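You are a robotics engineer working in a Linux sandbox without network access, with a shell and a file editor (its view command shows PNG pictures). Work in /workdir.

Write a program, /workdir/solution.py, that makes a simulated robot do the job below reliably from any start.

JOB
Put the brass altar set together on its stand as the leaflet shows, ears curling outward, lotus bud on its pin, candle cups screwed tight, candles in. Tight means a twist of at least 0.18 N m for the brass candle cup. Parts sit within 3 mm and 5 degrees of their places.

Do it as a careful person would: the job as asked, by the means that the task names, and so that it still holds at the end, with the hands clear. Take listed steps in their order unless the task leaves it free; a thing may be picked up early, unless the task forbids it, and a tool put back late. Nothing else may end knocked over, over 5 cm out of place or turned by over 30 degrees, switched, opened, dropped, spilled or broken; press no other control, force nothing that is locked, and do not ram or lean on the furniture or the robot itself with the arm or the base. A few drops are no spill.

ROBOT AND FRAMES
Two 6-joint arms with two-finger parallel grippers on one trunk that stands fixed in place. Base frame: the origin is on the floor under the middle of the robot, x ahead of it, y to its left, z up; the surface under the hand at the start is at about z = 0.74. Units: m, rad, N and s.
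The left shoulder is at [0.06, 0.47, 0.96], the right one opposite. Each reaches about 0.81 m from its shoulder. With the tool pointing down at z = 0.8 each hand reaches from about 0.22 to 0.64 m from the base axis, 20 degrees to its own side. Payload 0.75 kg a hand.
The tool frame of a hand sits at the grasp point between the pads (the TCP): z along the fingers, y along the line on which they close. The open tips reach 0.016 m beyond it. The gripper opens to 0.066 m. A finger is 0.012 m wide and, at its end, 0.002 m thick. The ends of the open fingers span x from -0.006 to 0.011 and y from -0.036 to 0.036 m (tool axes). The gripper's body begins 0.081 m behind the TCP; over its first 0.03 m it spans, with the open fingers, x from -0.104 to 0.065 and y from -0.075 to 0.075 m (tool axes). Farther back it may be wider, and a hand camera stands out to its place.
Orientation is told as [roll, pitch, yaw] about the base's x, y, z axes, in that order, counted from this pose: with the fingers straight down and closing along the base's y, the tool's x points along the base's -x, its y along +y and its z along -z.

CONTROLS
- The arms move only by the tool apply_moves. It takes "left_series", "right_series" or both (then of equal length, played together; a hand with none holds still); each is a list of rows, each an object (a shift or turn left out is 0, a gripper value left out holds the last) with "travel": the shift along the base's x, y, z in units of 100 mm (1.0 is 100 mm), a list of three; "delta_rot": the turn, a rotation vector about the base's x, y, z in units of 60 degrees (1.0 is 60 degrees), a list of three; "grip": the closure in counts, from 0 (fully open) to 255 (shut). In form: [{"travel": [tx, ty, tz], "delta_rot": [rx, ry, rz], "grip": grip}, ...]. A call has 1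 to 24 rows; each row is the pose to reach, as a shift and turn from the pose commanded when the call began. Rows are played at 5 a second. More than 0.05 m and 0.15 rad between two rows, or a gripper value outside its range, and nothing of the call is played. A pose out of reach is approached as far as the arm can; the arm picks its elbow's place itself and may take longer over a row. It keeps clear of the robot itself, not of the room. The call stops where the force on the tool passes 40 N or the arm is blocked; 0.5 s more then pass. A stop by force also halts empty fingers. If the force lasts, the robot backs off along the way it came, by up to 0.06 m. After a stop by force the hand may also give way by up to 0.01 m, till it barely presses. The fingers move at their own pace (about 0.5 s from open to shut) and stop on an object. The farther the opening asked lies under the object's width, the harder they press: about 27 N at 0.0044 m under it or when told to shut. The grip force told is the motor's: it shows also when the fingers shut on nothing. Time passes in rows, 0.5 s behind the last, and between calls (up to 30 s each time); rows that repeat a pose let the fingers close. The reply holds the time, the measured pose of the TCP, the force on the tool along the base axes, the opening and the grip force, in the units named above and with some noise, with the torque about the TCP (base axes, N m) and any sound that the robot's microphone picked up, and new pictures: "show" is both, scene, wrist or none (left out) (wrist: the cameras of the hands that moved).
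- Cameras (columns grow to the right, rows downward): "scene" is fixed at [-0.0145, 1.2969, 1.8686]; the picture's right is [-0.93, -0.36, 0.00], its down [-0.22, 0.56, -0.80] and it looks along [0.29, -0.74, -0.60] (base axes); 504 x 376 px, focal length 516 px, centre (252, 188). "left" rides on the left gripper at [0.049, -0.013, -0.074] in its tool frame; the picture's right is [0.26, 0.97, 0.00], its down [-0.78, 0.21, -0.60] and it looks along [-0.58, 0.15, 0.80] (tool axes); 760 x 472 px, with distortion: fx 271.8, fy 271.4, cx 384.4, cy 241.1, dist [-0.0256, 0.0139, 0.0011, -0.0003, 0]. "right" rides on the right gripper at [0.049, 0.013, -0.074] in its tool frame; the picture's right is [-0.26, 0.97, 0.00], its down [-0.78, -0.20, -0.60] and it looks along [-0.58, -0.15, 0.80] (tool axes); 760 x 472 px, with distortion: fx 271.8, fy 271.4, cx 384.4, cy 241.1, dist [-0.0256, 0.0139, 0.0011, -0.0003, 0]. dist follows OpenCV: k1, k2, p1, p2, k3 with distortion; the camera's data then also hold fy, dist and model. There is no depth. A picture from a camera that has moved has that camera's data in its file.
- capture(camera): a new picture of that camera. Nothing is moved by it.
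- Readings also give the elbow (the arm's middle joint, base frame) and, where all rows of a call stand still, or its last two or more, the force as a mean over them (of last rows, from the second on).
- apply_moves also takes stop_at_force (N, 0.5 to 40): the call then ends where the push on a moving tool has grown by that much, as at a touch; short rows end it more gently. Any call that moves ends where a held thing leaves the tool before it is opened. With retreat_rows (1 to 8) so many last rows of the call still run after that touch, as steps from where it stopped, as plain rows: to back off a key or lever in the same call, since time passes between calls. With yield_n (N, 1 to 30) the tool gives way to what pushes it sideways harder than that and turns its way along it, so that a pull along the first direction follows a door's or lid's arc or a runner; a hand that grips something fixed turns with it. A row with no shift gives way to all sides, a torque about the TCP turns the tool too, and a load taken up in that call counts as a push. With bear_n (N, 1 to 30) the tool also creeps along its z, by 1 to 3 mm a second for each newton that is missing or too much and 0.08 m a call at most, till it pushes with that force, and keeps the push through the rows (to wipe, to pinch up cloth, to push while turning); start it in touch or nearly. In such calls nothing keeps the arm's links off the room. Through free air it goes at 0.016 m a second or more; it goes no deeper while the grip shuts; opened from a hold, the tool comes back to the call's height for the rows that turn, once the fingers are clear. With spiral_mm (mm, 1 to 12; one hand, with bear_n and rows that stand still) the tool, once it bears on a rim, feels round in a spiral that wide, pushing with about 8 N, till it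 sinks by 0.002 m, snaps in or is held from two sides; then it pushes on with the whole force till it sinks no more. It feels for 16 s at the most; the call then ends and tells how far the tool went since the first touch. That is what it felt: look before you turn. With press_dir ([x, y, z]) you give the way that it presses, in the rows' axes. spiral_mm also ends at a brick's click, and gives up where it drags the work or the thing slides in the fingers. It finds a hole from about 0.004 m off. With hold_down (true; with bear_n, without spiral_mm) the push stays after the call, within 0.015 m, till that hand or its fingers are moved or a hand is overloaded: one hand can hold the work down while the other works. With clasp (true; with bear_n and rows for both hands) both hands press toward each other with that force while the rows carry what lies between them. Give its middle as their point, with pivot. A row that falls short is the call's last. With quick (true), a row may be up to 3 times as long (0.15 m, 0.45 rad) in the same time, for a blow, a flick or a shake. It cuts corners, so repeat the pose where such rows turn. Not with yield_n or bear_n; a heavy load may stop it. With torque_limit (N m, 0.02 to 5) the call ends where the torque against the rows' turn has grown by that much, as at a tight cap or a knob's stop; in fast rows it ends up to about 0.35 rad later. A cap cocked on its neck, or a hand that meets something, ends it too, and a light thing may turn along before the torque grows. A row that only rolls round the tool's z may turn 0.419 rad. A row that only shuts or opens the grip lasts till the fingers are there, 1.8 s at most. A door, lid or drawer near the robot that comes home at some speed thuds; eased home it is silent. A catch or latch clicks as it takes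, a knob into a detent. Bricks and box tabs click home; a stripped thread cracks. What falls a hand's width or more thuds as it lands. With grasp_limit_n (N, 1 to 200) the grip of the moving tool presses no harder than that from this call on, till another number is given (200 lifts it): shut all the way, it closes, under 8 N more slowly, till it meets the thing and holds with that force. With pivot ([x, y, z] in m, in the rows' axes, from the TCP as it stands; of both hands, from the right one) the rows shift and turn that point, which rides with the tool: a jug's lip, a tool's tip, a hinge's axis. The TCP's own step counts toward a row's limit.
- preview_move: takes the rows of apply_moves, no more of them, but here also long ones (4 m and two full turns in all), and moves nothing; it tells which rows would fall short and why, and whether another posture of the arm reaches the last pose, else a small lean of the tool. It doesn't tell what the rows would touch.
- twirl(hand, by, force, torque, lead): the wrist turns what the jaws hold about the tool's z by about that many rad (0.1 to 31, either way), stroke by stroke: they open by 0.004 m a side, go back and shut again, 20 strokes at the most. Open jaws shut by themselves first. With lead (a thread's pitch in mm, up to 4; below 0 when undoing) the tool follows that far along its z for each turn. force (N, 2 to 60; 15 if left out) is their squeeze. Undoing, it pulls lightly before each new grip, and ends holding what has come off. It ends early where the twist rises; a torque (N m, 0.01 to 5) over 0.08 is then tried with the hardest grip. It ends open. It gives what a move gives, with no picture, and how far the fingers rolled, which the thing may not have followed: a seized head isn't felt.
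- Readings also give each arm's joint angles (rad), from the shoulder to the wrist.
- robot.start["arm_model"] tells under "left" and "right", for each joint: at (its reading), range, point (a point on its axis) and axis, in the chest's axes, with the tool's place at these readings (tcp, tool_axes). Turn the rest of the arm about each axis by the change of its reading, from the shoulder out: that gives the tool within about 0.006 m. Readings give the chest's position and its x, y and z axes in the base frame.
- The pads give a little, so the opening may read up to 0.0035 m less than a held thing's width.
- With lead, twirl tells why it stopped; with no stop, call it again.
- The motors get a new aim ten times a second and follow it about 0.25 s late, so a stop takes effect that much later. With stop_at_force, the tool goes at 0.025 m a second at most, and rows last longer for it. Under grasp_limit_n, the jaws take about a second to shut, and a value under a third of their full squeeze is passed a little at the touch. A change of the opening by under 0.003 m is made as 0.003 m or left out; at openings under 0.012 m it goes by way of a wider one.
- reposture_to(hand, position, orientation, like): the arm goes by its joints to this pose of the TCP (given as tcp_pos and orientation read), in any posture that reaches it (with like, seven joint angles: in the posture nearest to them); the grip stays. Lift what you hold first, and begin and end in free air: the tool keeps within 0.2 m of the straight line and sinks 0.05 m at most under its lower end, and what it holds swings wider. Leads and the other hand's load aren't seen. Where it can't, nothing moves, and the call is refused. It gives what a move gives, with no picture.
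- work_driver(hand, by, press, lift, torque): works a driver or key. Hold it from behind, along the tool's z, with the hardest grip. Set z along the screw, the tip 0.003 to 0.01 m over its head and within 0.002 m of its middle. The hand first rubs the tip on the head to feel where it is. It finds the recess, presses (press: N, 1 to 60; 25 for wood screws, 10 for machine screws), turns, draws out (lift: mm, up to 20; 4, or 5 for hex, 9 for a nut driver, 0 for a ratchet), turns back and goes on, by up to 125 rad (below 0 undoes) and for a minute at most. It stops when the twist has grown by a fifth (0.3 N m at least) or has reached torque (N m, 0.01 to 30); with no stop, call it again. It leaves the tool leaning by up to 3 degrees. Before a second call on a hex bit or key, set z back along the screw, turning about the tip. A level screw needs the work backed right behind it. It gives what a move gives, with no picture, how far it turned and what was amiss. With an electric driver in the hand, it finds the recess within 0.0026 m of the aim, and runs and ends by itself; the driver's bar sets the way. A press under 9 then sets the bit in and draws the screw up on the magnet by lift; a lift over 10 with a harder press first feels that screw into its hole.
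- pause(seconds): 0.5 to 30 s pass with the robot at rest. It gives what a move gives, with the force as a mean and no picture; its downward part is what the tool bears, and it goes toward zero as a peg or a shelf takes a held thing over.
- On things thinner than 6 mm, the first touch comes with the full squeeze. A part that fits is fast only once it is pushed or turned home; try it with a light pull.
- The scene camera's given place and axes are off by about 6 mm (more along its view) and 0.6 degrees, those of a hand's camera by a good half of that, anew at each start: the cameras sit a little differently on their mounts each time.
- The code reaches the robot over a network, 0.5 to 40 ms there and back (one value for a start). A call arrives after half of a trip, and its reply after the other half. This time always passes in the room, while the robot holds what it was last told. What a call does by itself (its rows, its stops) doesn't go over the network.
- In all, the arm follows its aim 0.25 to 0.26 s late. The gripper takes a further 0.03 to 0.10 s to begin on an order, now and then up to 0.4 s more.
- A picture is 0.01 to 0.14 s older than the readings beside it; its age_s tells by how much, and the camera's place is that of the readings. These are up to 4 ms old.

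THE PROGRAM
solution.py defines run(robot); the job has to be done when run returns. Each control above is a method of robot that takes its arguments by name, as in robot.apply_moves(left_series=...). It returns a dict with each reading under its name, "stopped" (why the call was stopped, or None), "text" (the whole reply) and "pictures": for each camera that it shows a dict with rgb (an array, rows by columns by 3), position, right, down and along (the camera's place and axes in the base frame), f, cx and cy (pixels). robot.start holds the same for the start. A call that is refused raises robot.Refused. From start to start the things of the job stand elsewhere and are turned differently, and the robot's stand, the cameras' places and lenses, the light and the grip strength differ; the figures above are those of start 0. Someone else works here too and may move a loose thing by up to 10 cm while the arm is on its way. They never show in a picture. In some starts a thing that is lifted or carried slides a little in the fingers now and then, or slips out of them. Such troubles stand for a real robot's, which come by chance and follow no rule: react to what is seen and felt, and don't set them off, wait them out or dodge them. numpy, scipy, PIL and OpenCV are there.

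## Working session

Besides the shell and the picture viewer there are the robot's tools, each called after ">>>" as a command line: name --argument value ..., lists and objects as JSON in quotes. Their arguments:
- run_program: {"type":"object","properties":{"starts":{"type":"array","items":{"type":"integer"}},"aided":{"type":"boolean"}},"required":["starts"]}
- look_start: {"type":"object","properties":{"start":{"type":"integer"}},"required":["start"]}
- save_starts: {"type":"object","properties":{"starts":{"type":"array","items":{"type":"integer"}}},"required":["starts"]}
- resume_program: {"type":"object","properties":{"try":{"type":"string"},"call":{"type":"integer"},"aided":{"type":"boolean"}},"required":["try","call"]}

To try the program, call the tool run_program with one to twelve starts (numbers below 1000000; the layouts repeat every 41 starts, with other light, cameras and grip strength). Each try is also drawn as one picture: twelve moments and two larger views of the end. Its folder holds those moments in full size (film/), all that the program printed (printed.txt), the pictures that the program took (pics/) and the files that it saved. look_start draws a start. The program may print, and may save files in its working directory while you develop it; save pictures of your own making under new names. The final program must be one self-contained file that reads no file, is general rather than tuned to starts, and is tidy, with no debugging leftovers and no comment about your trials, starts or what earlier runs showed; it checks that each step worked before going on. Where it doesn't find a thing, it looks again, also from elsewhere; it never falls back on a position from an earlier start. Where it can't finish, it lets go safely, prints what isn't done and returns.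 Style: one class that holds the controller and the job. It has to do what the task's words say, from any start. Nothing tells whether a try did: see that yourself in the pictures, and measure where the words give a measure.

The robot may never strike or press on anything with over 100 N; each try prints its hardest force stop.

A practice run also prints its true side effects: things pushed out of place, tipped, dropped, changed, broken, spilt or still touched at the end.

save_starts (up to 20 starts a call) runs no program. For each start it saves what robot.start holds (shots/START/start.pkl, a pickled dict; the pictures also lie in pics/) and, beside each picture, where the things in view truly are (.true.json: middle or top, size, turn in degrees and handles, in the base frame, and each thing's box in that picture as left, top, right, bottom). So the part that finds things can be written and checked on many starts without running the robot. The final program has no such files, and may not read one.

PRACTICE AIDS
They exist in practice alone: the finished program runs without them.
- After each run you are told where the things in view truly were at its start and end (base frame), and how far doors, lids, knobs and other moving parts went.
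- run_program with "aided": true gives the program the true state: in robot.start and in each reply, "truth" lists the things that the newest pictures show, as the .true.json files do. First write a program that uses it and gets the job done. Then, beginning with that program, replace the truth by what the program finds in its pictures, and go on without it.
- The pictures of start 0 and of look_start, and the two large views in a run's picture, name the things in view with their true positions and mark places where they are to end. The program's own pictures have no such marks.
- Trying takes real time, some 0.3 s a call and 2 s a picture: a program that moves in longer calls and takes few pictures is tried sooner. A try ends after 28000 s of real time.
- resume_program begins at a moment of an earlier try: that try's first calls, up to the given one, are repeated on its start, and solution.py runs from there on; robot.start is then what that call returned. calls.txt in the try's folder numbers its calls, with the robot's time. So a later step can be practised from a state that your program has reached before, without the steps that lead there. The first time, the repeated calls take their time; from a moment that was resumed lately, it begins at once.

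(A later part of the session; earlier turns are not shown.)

```bash
cd /workdir && grep -n '' runs/028_start4/printed.txt | sed -n '1,294p' | grep -v 'glide\|swing' | cut -c1-250
```

```text
22:SURVEY 1 cpu 16: stand(586,104) holder(425,-202) candle(412,-166) candle(397,-125) ear(447,-266) pot(439,324) lid(377,84) bud(460,-0) bell(596,390) vase(661,325) pan(664,-358) neck(596,-142) cup(343,346) bell(446,-394) vase(685,-238) pan(702,432) 
23:CK #39 t=41 
24:PICK bell left at [595.9 390.2] cost 1.3 tilt 58 head -38 -> seat [588.5 239. ]
30:    grip #45 open 61.9 force 0.0
32:  look #47 bell sup 0.66 n136 sur 1.6 step [ 1.3 -1.3 -0.3 -0.3  0.   0.5] | stand 0.56 1.1 | at [597.1 389.   -0. ] lean 0.0 true [584. 396.] z[ 0. 30.] tilt 0 yaw 36.0 
34:  look #49 bell sup 0.67 n134 sur 0.6 step [-0.3  0.1 -0.1 -0.2 -0.  -0.1] | stand 0.60 1.6 | at [596.8 389.3  -0. ] lean 0.0 true [584. 396.] z[ 0. 30.] tilt 0 yaw 36.0 bad pan:0.35
37:    grip #52 open 44.9 force 33.2
40:  look #55 bell sup 0.59 n142 sur 0.7 step [-0.3  0.6 -0.3  0.6  0.4 -0.1] | stand 0.58 1.2 | at [595.1 390.6  43.4] lean 1.4 true [584. 396.] z[43. 74.] tilt 1 yaw 35.0 
45:  look #60 bell sup 0.66 n142 sur 1.1 step [ 0.6  0.   0.2 -0.3 -0.7  0.2] | stand 0.45 0.6 | at [589.9 238.6 182.8] lean 0.9 true [580. 244.] z[182. 214.] tilt 1 yaw 80.0 
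47:  look #62 bell sup 0.68 n142 sur 0.5 step [ 0.1  0.1  0.1 -0.1 -0.3  0.2] | stand 0.64 1.3 | at [587.  239.  167.9] lean 0.3 true [577. 244.] z[168. 198.] tilt 0 yaw 80.0 
74:  look #89 bell sup 0.62 n88 sur 2.4 step [-0.7 -0.   0.4 -0.1  0.5 -0. ] | stand 0.58 2.4 | at [590.9 238.6  36. ] lean 0.7 true [581. 244.] z[36. 66.] tilt 0 yaw 81.0 
76:    grip #91 open 60.9 force 0.0
79:  look #94 bell sup 0.66 n89 sur 0.3 step [-0.5  0.1  0.   0.   0.4  0. ] | stand 0.64 2.0 | at [590.3 238.5  35.8] lean 0.2 true [581. 244.] z[36. 66.] tilt 0 yaw 81.0 
80:CK #94 t=111 
81:PICK bell right at [ 446.4 -393.9] cost 1.4 tilt 51 head -37 -> seat [584.4 -31. ]
90:    grip #103 open 61.9 force 0.0
92:  look #105 bell sup 0.74 n145 sur 1.4 step [ 1.1 -3.   0.8 -0.2 -0.  -0.9] | stand  | at [ 447.4 -395.    -0. ] lean 0.0 true [ 447. -390.] z[ 0. 30.] tilt 0 yaw -70.0 bad pan:0.33
94:  look #107 bell sup 0.72 n183 sur 0.7 step [-0.7 -0.   0.1  0.1  0.  -1.3] | stand  | at [ 446.9 -395.    -0. ] lean 0.0 true [ 447. -390.] z[ 0. 30.] tilt 0 yaw -70.0 
97:    grip #110 open 44.5 force 32.5
100:  look #113 bell sup 0.59 n149 sur 0.5 step [-0.5  0.2  0.3  0.3  0.2  0.3] | stand  | at [ 445.7 -394.5   44.5] lean 0.7 true [ 446. -390.] z[44. 74.] tilt 0 yaw -70.0 
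107:  look #120 bell sup 0.61 n148 sur 0.6 step [ 0.1  0.2 -0.   0.2 -0.  -0.1] | stand 0.56 1.0 | at [585.2 -29.9 180.9] lean 0.7 true [580. -24.] z[180. 211.] tilt 1 yaw -24.0 
109:  look #122 bell sup 0.61 n150 sur 0.8 step [ 0.2  0.2 -0.   0.3 -0.1 -0.2] | stand 0.70 1.4 | at [584.6 -31.2 169.6] lean 0.2 true [579. -25.] z[169. 199.] tilt 0 yaw -24.0 
138:  look #151 bell sup 0.62 n90 sur 1.7 step [-0.4 -0.   0.3  0.2  0.4 -0.1] | stand 0.65 1.5 | at [586.  -30.4  35.7] lean 0.7 true [580. -25.] z[36. 66.] tilt 0 yaw -24.0 
140:    grip #153 open 60.5 force 0.1
143:  look #156 bell sup 0.62 n102 sur 0.9 step [-1.3 -0.1  0.1 -0.4  0.5 -0. ] | stand 0.69 0.9 | at [584.7 -30.6  35.9] lean 0.2 true [580. -25.] z[36. 66.] tilt 0 yaw -24.0 
144:CK #156 t=176 
145:PICK vase left at [660.9 325.1] cost 0.2 tilt 30 head -45 -> seat [588.6 238.8]
151:    grip #162 open 50.7 force 0.0
153:  look #164 vase sup 0.66 n161 sur 0.6 step [-0.5  0.4  0.  -0.2 -0.1 -0.1] | stand 0.61 2.8 | at [660.4 325.4  -0. ] lean 0.0 true [651. 332.] z[ 0. 45.] tilt 0 yaw 96.0 
155:  look #166 vase sup 0.62 n187 sur 0.6 step [ 0.3 -0.1  0.1 -0.1 -0.  -0.8] | stand 0.66 1.7 | at [660.5 325.4  -0. ] lean 0.0 true [651. 332.] z[ 0. 45.] tilt 0 yaw 96.0 
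158:    grip #169 open 33.3 force 32.7
161:  look #172 vase sup 0.57 n193 sur 0.7 step [ 0.5 -0.7 -0.1 -0.7 -0.4 -0.1] | stand 0.59 2.0 | at [661.3 325.4  45.3] lean 0.8 true [652. 332.] z[45. 91.] tilt 0 yaw 97.0 
165:  look #176 vase sup 0.61 n195 sur 0.6 step [ 0.1  0.  -0.3  0.   0.5 -0.2] | stand 0.68 1.6 | at [590.7 239.1 180. ] lean 0.5 true [582. 245.] z[180. 225.] tilt 0 yaw 119.0 
167:  look #178 vase sup 0.61 n194 sur 0.2 step [-0.  -0.  -0.  -0.1  0.1 -0.1] | stand 0.72 1.4 | at [589.3 241.4 170.4] lean 0.2 true [581. 247.] z[171. 216.] tilt 0 yaw 120.0 
190:  look #201 vase sup 0.48 n180 sur 1.2 step [-0.3  0.1  0.2  0.1  0.1 -0.1] | stand 0.68 1.6 | at [589.  238.8  66. ] lean 0.3 true [581. 244.] z[ 66. 111.] tilt 0 yaw 122.0 
192:    grip #203 open 49.0 force 0.1
195:  look #206 vase sup 0.54 n153 sur 1.2 step [-1.5  0.6  1.4  0.3  0.4 -0. ] | stand 0.69 1.6 | at [587.3 239.3  67. ] lean 0.2 true [581. 244.] z[ 66. 111.] tilt 0 yaw 123.0 
196:CK #206 t=223 
197:PICK vase right at [ 684.5 -238. ] cost 0.4 tilt 44 head -7 -> seat [584.7 -31. ]
203:    grip #212 open 50.7 force 0.0
205:  look #214 vase sup 0.62 n159 sur 0.5 step [-0.3 -0.5  0.1  0.1 -0.1  0.5] | stand 0.00 0.0 | at [ 684.2 -238.4    0. ] lean 0.0 true [ 683. -231.] z[ 0. 45.] tilt 0 yaw 120.0 
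207:  look #216 vase sup 0.59 n189 sur 0.8 step [ 0.1 -0.2 -0.3  0.  -0.1  0.7] | stand 0.00 0.0 | at [ 684.2 -238.6    0. ] lean 0.0 true [ 683. -231.] z[ 0. 45.] tilt 0 yaw 120.0 
210:    grip #219 open 33.0 force 33.3
213:  look #222 vase sup 0.47 n198 sur 1.2 step [ 1.7  0.   0.3 -0.1 -1.3 -0. ] | stand 0.00 0.0 | at [ 685.1 -238.6   43.3] lean 1.1 true [ 684. -231.] z[43. 88.] tilt 0 yaw 120.0 
216:  look #225 vase sup 0.48 n197 sur 0.4 step [ 0.1 -0.  -0.1  0.1 -0.   0.1] | stand 0.68 0.8 | at [584.4 -31.6 179.1] lean 0.8 true [581. -25.] z[178. 224.] tilt 2 yaw 147.0 
218:  look #227 vase sup 0.54 n186 sur 0.4 step [-0.  -0.1  0.1  0.2 -0.5  0.1] | stand 0.70 0.8 | at [585.8 -32.1 169.1] lean 0.2 true [582. -26.] z[168. 214.] tilt 1 yaw 147.0 
243:  look #252 vase sup 0.48 n184 sur 0.3 step [-0.1  0.1  0.   0.  -0.1  0.2] | stand 0.73 1.5 | at [584.4 -31.3  66.2] lean 0.5 true [581. -25.] z[ 66. 111.] tilt 0 yaw 147.0 
245:    grip #254 open 49.0 force 0.1
248:  look #257 vase sup 0.61 n148 sur 1.0 step [-1.4 -0.3  0.8  0.1  0.   0. ] | stand 0.73 0.9 | at [582.7 -31.7  67.2] lean 0.5 true [581. -25.] z[ 66. 111.] tilt 0 yaw 146.0 
249:CK #257 t=270 
250:PICK pan left at [701.3 430.9] cost 0.0 tilt 30 head -1 -> seat [588.9 238.8]
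256:    grip #263 open 66.0 force 0.1
258:  look #265 pan sup 0.58 n320 sur 1.6 step [0.5 1.6 1.2 0.1 0.2 0.3] | stand 0.00 0.0 | at [701.7 432.1   0. ] lean 0.0 true [690. 439.] z[ 0. 15.] tilt 0 yaw 176.0 
260:  look #267 pan sup 0.57 n387 sur 1.0 step [ 0.4  0.1  0.4 -0.1  0.3 -0.3] | stand 0.00 0.0 | at [702.1 432.1   0. ] lean 0.0 true [690. 439.] z[ 0. 15.] tilt 0 yaw 176.0 
263:    grip #270 open 57.1 force 33.1
266:  look #273 pan sup 0.52 n405 sur 0.7 step [-0.3 -0.3 -0.4 -0.3  0.4  0.6] | stand 0.00 0.0 | at [703.1 432.1  46.9] lean 0.5 true [692. 438.] z[47. 63.] tilt 0 yaw 176.0 
269:  look #276 pan sup 0.55 n405 sur 0.2 step [-0.   0.1  0.   0.  -0.1 -0. ] | stand 0.70 1.2 | at [586.8 234.9 181.6] lean 0.3 true [580. 240.] z[181. 196.] tilt 0 yaw 152.0 
271:  look #278 pan sup 0.54 n404 sur 0.1 step [ 0.  -0.   0.  -0.  -0.1 -0.1] | stand 0.72 0.8 | at [588.5 239.1 169.4] lean 0.3 true [581. 244.] z[168. 184.] tilt 1 yaw 153.0 
289:  look #296 pan sup 0.53 n372 sur 3.4 step [-0.7  0.3  0.8 -0.4  0.4  0.4] | stand 0.69 1.6 | at [589.4 238.7 111.3] lean 0.5 true [581. 244.] z[111. 126.] tilt 0 yaw 149.0 bad vase:0.28
291:    grip #298 open 66.0 force 0.1
294:  look #301 pan sup 0.58 n310 sur 0.8 step [-0.5  0.4  1.3 -0.2  0.1  0. ] | stand 0.70 0.9 | at [588.7 239.  112.1] lean 0.4 true [581. 244.] z[111. 126.] tilt 0 yaw 149.0 
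```

```bash
cd /workdir/dev && python3 lk.py 028_start4 k=3 r=110 c=3 316 321 323 331 333 2>&1 | tail -3; cat lk.py
```

```text
"""lk.py TAG [k=zoom] [r=half size px] [c=cols] [raw] n1 n2 ...: crops of looks with the model drawn"""
from lib import *
def looks(tag): return {l.n:l for l in pickle.load(open(run_dir(tag)+'/looks.pkl','rb'))}
def view_of(L,l):
    o=with_rgb([o for n,kw,o in L if o['n']==l.n][0]); v=make_view(o['pictures'][l.side]); v.pose=l.pose; return v
if __name__=='__main__':
    tag=sys.argv[1]; opt=dict(k=3,r=70,c=3); opt.update({a.split('=')[0]:float(a.split('=')[1]) for a in sys.argv[2:] if '=' in a}); ns=[int(a) for a in sys.argv[2:] if a.isdigit()]
    L=load_log(tag); K=looks(tag); S=make_shapes(); ims=[]
    for n in ns:
        l=K[n]; v=view_of(L,l); kind,T=l.things[l.target]; u,w=project(v,carry(T,S[kind].middle[None])+opt.get('dz',0)*MM*UP)[0]; r=opt['r']
        roi=(u-r,w-r,u+r,w+r) if r else None
        if 'raw' in sys.argv or 'both' in sys.argv: ims.append(label(draw(v,[],opt['k'],roi,flip=False),n))
        if 'raw' not in sys.argv: ims.append(label(draw(v,[(S[k],T) for k,T in l.things],opt['k'],roi,flip=False),n))
    save(ims,int(opt['c']))
```

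View /workdir/dev/v/a.png

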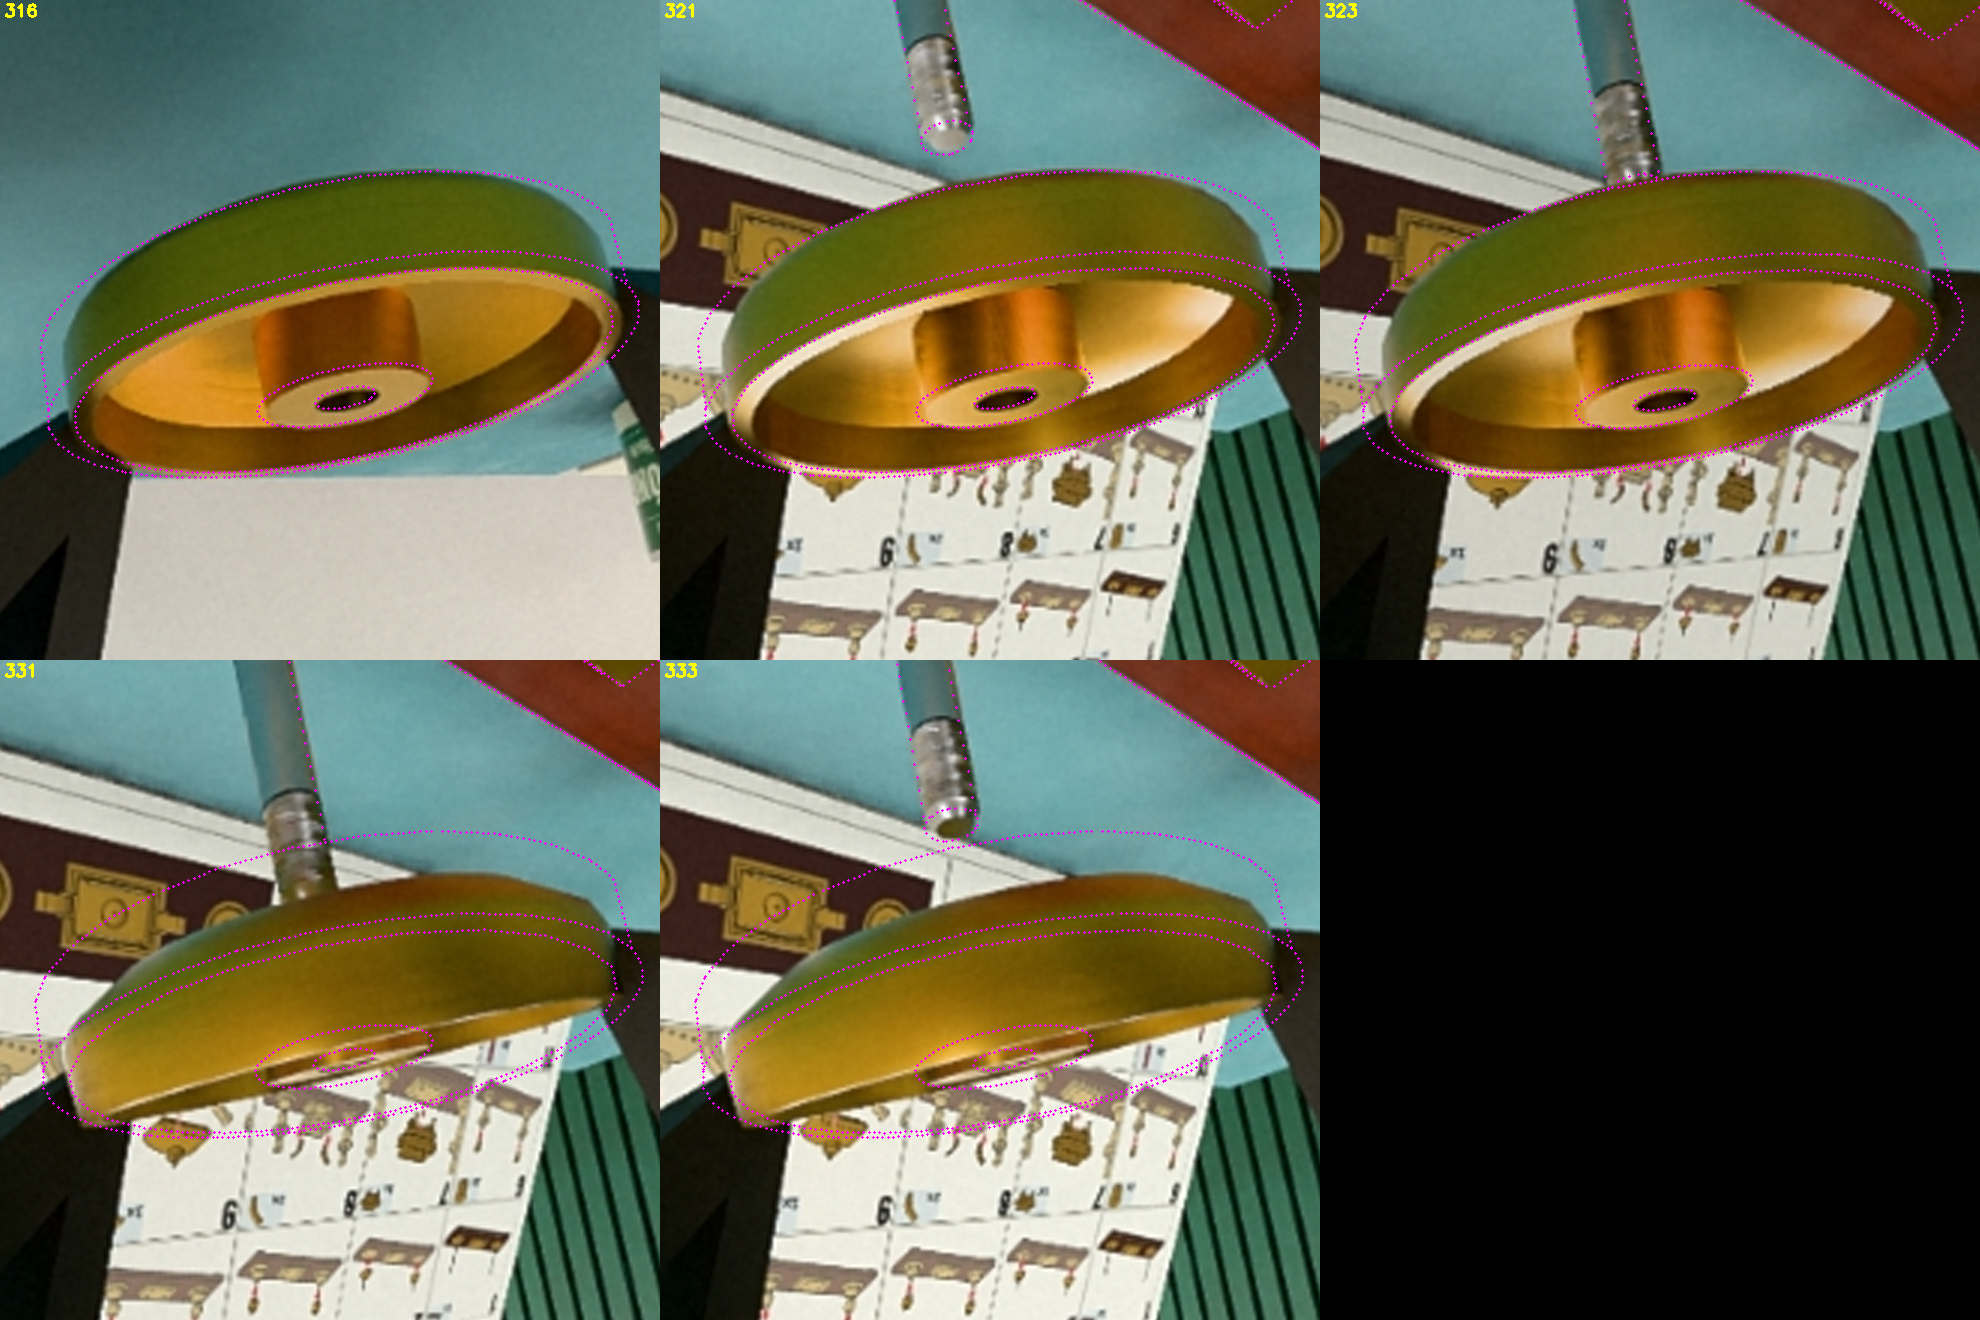

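```bash
cd /workdir && cat src/c_vision.py
```

```text
# ---------------------------------------------------------------- pictures

GRAZING = 0.1  # a face seen flatter than this mirrors what lies behind it and doesn't show


def camera_pose(picture):
    axes = np.array([picture['right'], picture['down'], picture['along']], float).T
    return frame(picture['position'], Rotation.from_matrix(axes).as_matrix())


def tinted(logs):
    """Log colours with more weight on hue than on brightness."""
    return logs * 3 ** 0.5 + logs.mean(-1, keepdims=True) * (3 ** -0.5 - 3 ** 0.5)


def make_view(picture):
    """A picture with its lens, its colours, their slopes, and how much warmer than the table each pixel is."""
    shades = picture['rgb'].astype(np.float32) + 25
    logs = cv2.GaussianBlur(np.log(shades), (0, 0), 0.7)
    warmth = logs[..., 0] - logs[..., 2]
    table = np.median(np.append(warmth[(warmth < -0.03) & (logs[..., 1] > np.log(100))], -0.25))
    soft = cv2.GaussianBlur(tinted(logs), (0, 0), 0.8)
    return Record(rgb=picture['rgb'], shades=cv2.GaussianBlur(shades, (0, 0), 0.7),
                  foreground=np.clip((warmth - float(table) - 0.15) / 0.35, 0, 1),
                  slopes=[cv2.Sobel(soft, cv2.CV_32F, i, 1 - i, scale=0.25) for i in (1, 0)],
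                  focal=np.array([picture['f'], picture.get('fy', picture['f'])]),
                  centre=np.array([picture['cx'], picture['cy']]), lens=np.array(picture.get('dist', np.zeros(5))),
                  free=np.ones(warmth.shape, np.float32))


def pixels(view, points):
    """Pixels of points given in the camera's axes; points far outside the field of view stay outside."""
    flat = points[..., :2] / np.maximum(points[..., 2:], 1e-3)
    x, y = flat[..., 0], flat[..., 1]
    k1, k2, p1, p2, _ = view.lens
    square = np.minimum(x * x + y * y, 4)
    gain = 1 + k1 * square + k2 * square ** 2 + np.clip(2 * p1 * y + 2 * p2 * x, -0.1, 0.1)
    return np.stack([x * gain + p2 * square, y * gain + p1 * square], -1) * view.focal + view.centre


def project(view, points):
    return pixels(view, (points - view.pose[:3, 3]) @ view.pose[:3, :3])


def sample(image, spots):
    """Bilinear samples at a 2-D array of pixels; zero outside the picture."""
    return cv2.remap(image, np.clip(spots, -9, 9999).astype(np.float32), None, cv2.INTER_LINEAR)


def silhouette(view, solids, pose):
    """The pixels that convex solids cover."""
    covered = np.zeros(view.free.shape, np.uint8)
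    for solid in solids:
        points = carry(inv(view.pose) @ pose, solid)
        front, back = points[points[:, 2] >= 0.004], points[points[:, 2] < 0.004]
        if len(front):
            share = (front[:, None, 2:] - 0.004) / (front[:, None, 2:] - back[:, 2:])
            points = np.vstack([front, (front[:, None] + share * (back - front[:, None])).reshape(-1, 3)])
            points = points / points[:, 2:]
            loop = points[cv2.convexHull(points[:, :2].astype(np.float32), returnPoints=False)[:, 0]]
            loop = np.linspace(loop, np.roll(loop, -1, 0), 12, endpoint=False, axis=1).reshape(-1, 3)
            cv2.fillPoly(covered, [(np.clip(pixels(view, loop), -2e4, 2e4) * 16).astype(np.int32)], 1, shift=4)
    return covered


def hidden(shape, points, eye):
    """Which points the shape hides from the eye, all in the shape's axes."""
    here = points @ shape.planes[:, :3].T + shape.planes[:, 3]
    there = shape.planes[:, :3] @ eye + shape.planes[:, 3]
    with np.errstate(divide='ignore', invalid='ignore'):
        share = here / (here - there)
    enter = np.maximum.reduceat(np.where(here > 0, np.where(there > 0, 2, share), 0), shape.first, axis=1)
    leave = np.minimum.reduceat(np.where((here <= 0) & (there > 0), share, 1), shape.first, axis=1)
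    return (enter < leave).any(1)


def outline(view, shape, pose, others=(), spacing=3.0, rim_only=False):
    """Evenly spaced points on the visible edges of a shape, with their pixels and outward normals."""
    eye = carry(inv(pose), view.pose[None, :3, 3])[0]
    sight = eye - shape.ends.mean(1, keepdims=True)
    facing = (sight * shape.normals).sum(2) > GRAZING * norm(sight, axis=2)
    limb = facing[:, 0] != facing[:, 1]
    rim_only = rim_only or shape.rim_only
    edges = np.nonzero(limb if rim_only else limb | (facing[:, 0] & shape.sharp))[0]
    start, along = shape.ends[edges, 0], shape.ends[edges, 1] - shape.ends[edges, 0]
    sight = sight[edges, 0]
    counts = norm(np.cross(along, sight), axis=1) / np.maximum((sight ** 2).sum(1), 9e-4) * view.focal[0] / spacing
    marks = np.arange(0.5, counts.sum() - 1e-6)
    i = np.searchsorted(np.cumsum(counts), marks)
    points = start[i] + along[i] * (1 - (np.cumsum(counts)[i] - marks) / counts[i])[:, None]
    outward = shape.normals[edges[i]].sum(1)
    outward /= norm(outward, axis=1)[:, None] + 1e-9
    across = np.cross(along[i], points - eye)
    across *= (np.where((across * outward).sum(1) < 0, -1, 1) / (norm(across, axis=1) + 1e-12))[:, None]
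    spots = project(view, carry(pose, points))
    keep = sample(view.free, spots[None])[0] > 0.99 if len(i) else np.zeros(0, bool)
    keep[keep] = ~hidden(shape, (points + 2e-4 * outward)[keep], eye)
    if rim_only:
        keep[keep] = ~hidden(shape, (eye + 3 * (points + 3e-4 * across - eye))[keep], eye)
    for other, place in others:
        relative = inv(place) @ pose
        origin = carry(relative, eye[None])[0]
        ends = carry(relative, points + 2e-4 * outward)
        rays = ends - origin
        share = np.clip((rays @ (other.middle - origin)) / (rays * rays).sum(1), 0, 1)
        near = keep & (norm(origin + share[:, None] * rays - other.middle, axis=1) < other.radius)
        if near.any():
            keep[near] = ~hidden(other, ends[near], origin)
    points, spots = points[keep], spots[keep]
    tangent = project(view, carry(pose, points + 1e-3 * along[i][keep])) - spots
    normals = tangent[:, ::-1] * [1, -1] / (norm(tangent, axis=1)[:, None] + 1e-12)
    side = ((project(view, carry(pose, points + 1e-4 * across[keep])) - spots) * normals).sum(1)
    return Record(points=points, spots=spots, normals=normals * np.where(side < 0, -1, 1)[:, None],
                  limb=limb[edges[i]][keep], share=keep.mean() if len(keep) else 0.0)


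def edges_near(view, line, reach):
    """Offsets and strengths of the colour steps along each normal of an outline."""
    steps = np.arange(-reach, reach + 0.01, 0.5)
    normals = line.normals[:, None]
    spots, tangents = line.spots[:, None] + steps[:, None] * normals, normals[..., ::-1] * [-1, 1]
    ahead, behind = (sum(sample(view.shades, spots + side * normals + k * tangents) for k in (-1, 0, 1))
                     for side in (0.7, -0.7))
    level = np.sqrt(ahead.max(1, keepdims=True) * np.maximum(ahead.min(1, keepdims=True), 75)) + 1
    size = norm(tinted((ahead - behind) / level), axis=2) * (sample(view.free, spots) > 0.99)
    before, at, after = size[:, :-2], size[:, 1:-1], size[:, 2:]
    peak = (at >= before) & (at > after) & (before > 0) & (after > 0)
    fine = np.clip((before - after) / np.minimum(before - 2 * at + after, -1e-6), -1, 1) / 4
    return steps[1:-1] + fine, peak * (at ** 2 / (at ** 2 + 0.15 ** 2)) ** 2


def pull(edges, at, width):
    """How far, and how surely, the picture's edges pull outline points that have moved by `at`."""
    offsets, strengths = edges
    offsets = offsets - at[:, None]
    weights = strengths * np.exp(-0.5 * (offsets / width) ** 2)
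    total = weights.sum(1)
    return (weights * offsets).sum(1) / (total + 1e-9), total / (total + 0.25)


def pixel_slopes(view, pose, line):
    """Pixel shift along each normal for a step of the thing (shift, and turn about its origin)."""
    axes, levers = view.pose[:3, :3], line.points @ pose[:3, :3].T
    points = (pose[:3, 3] + levers - view.pose[:3, 3]) @ axes
    flat = line.normals * view.focal / points[:, 2:]
    shift = np.c_[flat, -(flat * points[:, :2]).sum(1) / points[:, 2]] @ axes.T
    return np.c_[shift, np.cross(levers, shift)]


def lever(offset):
    """Turns a step about one point into the same step about a point that lies `offset` from it."""
    matrix = np.eye(6)
    matrix[:3, 3:] = np.cross(np.eye(3), offset).T
    return matrix


def contrast(view, line, poses, depth=2.0):
    """For each pose: summed foreground inside less outside the outline, and the number of points seen."""
    spots = project(view, carry(poses, line.points))
    seen = sample(view.free, spots)
    step = sample(view.foreground, spots - depth * line.normals) - sample(view.foreground, spots + depth * line.normals)
    return (step * seen).sum(1), seen.sum(1)


def edginess(view, line, poses):
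    """For each pose: summed strength of the colour steps across the outline, and the number of points seen."""
    spots = project(view, carry(poses, line.points))
    seen = sample(view.free, spots)
    x, y = (sample(slope, spots) for slope in view.slopes)
    nx, ny = line.normals[:, :1], line.normals[:, 1:]
    across, along = ((x * nx + y * ny) ** 2).sum(2), ((y * nx - x * ny) ** 2).sum(2)
    return (np.maximum(across - 2 * along, 0) / (across + 0.15 ** 2) * seen).sum(1), seen.sum(1)


def match(views, shape, poses, others=(), measures=(contrast, edginess), spacing=4.0):
    """How well the pictures show the shape at each of some nearby poses (0 to 1), and on how many points."""
    base = poses[norm(poses[:, :3, 3] - poses[:, :3, 3].mean(0), axis=1).argmin()]
    score, count = np.zeros(len(poses)), np.zeros(len(poses))
    for measure in measures:
        total, count = np.zeros(len(poses)), np.zeros(len(poses))
        for view in views:
            line = outline(view, shape, base, others, spacing, rim_only=measure is contrast)
            if len(line.points) >= 6:
                value, seen = measure(view, line, poses)
                total, count = total + value, count + seen
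        score += total / (count + 8) / len(measures)
    return score, count


def lattice(*ranges):
    """All combinations of evenly spaced values; each range is (half extent, step)."""
    axes = [np.arange(-round(extent / step), round(extent / step) + 1) * step for extent, step in ranges]
    return np.stack(np.meshgrid(*axes, indexing='ij'), -1).reshape(-1, len(axes))


def seek(view, shape, pose, spread, others):
    """The step, within what the covariance `spread` allows, that brings an outline near the picture's edges."""
    random, stiffness = np.random.default_rng(0), inv(spread)
    step, cloud = np.zeros(6), spread
    size = shape.halves.max(0).min() * view.focal[0] / norm(carry(pose, shape.middle[None])[0] - view.pose[:3, 3])
    for _ in range(9):
        line = outline(view, shape, nudged(pose, step), others, spacing=4 + size / 8)
        if len(line.points) < 8:
            break
        slopes = pixel_slopes(view, nudged(pose, step), line)
        blur = np.sqrt(((slopes @ cloud) * slopes).sum(1).mean())
        if blur < 1.2:
            break
        rim = outline(view, shape, nudged(pose, step), others, spacing=4 + size / 8, rim_only=True)
        steps = step + 1.3 * random.standard_normal((500, 6)) @ np.linalg.cholesky(cloud).T
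        poses = nudged(pose, steps)
        score = edginess(view, line, poses)[0] / len(line.points) - 0.004 * ((steps @ stiffness) * steps).sum(1)
        if len(rim.points):
            score += contrast(view, rim, poses, np.clip(blur / 2, 2, 2 + size / 2))[0] / (len(rim.points) + 10)
        best = steps[np.argsort(-score)[:25]]
        step = best[:4].mean(0)
        cloud = (best - step).T @ (best - step) / len(best) + 0.03 * cloud
    return step


def fit(view, shape, pose, spread, others=()):
    """Aligns a shape with a picture: the step, the information gained, and the share of its edges that show."""
    stiffness, step = inv(spread), seek(view, shape, pose, spread, others)
    for width in (2.0, 1.2, 0.9):
        moved, before = nudged(pose, step), step
        line = outline(view, shape, moved, others, spacing=2.5)
        if len(line.points) < 12:
            return Record(step=np.zeros(6), information=np.zeros((6, 6)), support=0.0, count=0, surprise=0.0, share=0.0)
        edges, slopes = edges_near(view, line, np.ceil(3 * width)), pixel_slopes(view, moved, line)
        for _ in range(3):
            offsets, weights = pull(edges, slopes @ (step - before), width)
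            weighted = slopes.T * weights / (3 * width ** 2)
            step = step + np.linalg.solve(weighted @ slopes + stiffness, weighted @ offsets - stiffness @ step)
    return Record(step=step, information=weighted @ slopes, support=(weights * (abs(offsets) < 1)).mean(),
                  count=len(weights), surprise=np.sqrt(step @ stiffness @ step), share=line.share)


GRID = 2.5 * MM
GROUND = np.stack(np.meshgrid(np.arange(0.12, 0.86, GRID), np.arange(-0.76, 0.76, GRID), [0.0], indexing='ij'), -1)[:, :, 0]


def occupancy(views, height):
    """A map of the table that is high where all views show foreground at this height, and low where one doesn't."""
    points, total, weight = GROUND + height * UP, 0, 0
    for view in views:
        spots = project(view, points)
        seen = sample(view.unexplained, spots) * np.minimum(0.3 / norm(points - view.pose[:3, 3], axis=2), 1) ** 2
        total, weight = total + seen * sample(view.foreground, spots), weight + seen
    return (((total + 0.03) / (weight + 0.06)) ** 2).astype(np.float32)


def footprint(shape, axes):
    """A filter that answers to the shape's outline from above, with free table round it."""
    half = int((shape.radius + norm(shape.middle)) / GRID) + 8
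    inside = np.zeros((2 * half + 1, 2 * half + 1), np.uint8)
    for solid in shape.solids:
        cells = ((solid @ axes.T)[:, 1::-1] / GRID + half) * 16
        cv2.fillConvexPoly(inside, cv2.convexHull(cells.astype(np.int32)), 1, shift=4)
    around = cv2.dilate(inside, cv2.getStructuringElement(cv2.MORPH_ELLIPSE, (11, 11))) - inside
    return (inside / inside.sum() - around / around.sum()).astype(np.float32)


def clearest(views, point, count=7):
    """The views that show a point from nearest by."""
    worth = [sample(view.free, project(view, point + lattice(*[(0.012, 0.012)] * 3))[None]).mean()
             / norm(point - view.pose[:3, 3]) for view in views]
    return [views[i] for i in np.argsort(worth)[::-1][:count] if worth[i] > 0]


def bore_shows(views, shape, pose):
    """How much darker than the face round it the middle of a part's top is (0 to 1)."""
    points = carry(pose, np.vstack([ring(1.2, 0, count=4), ring(6.5, 0, count=8)]) * MM + shape.corners[:, 2].max() * UP)
    spots = [project(view, points)[None] for view in views]
    shades = [tinted(np.log(sample(view.shades, at)[0])).sum(1)
              for view, at in zip(views, spots) if sample(view.free, at).min() > 0.99]
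    return np.median([np.clip(np.median(shade[4:]) - shade[:4].min(), 0, 1) for shade in shades]) if shades else 0.5
```

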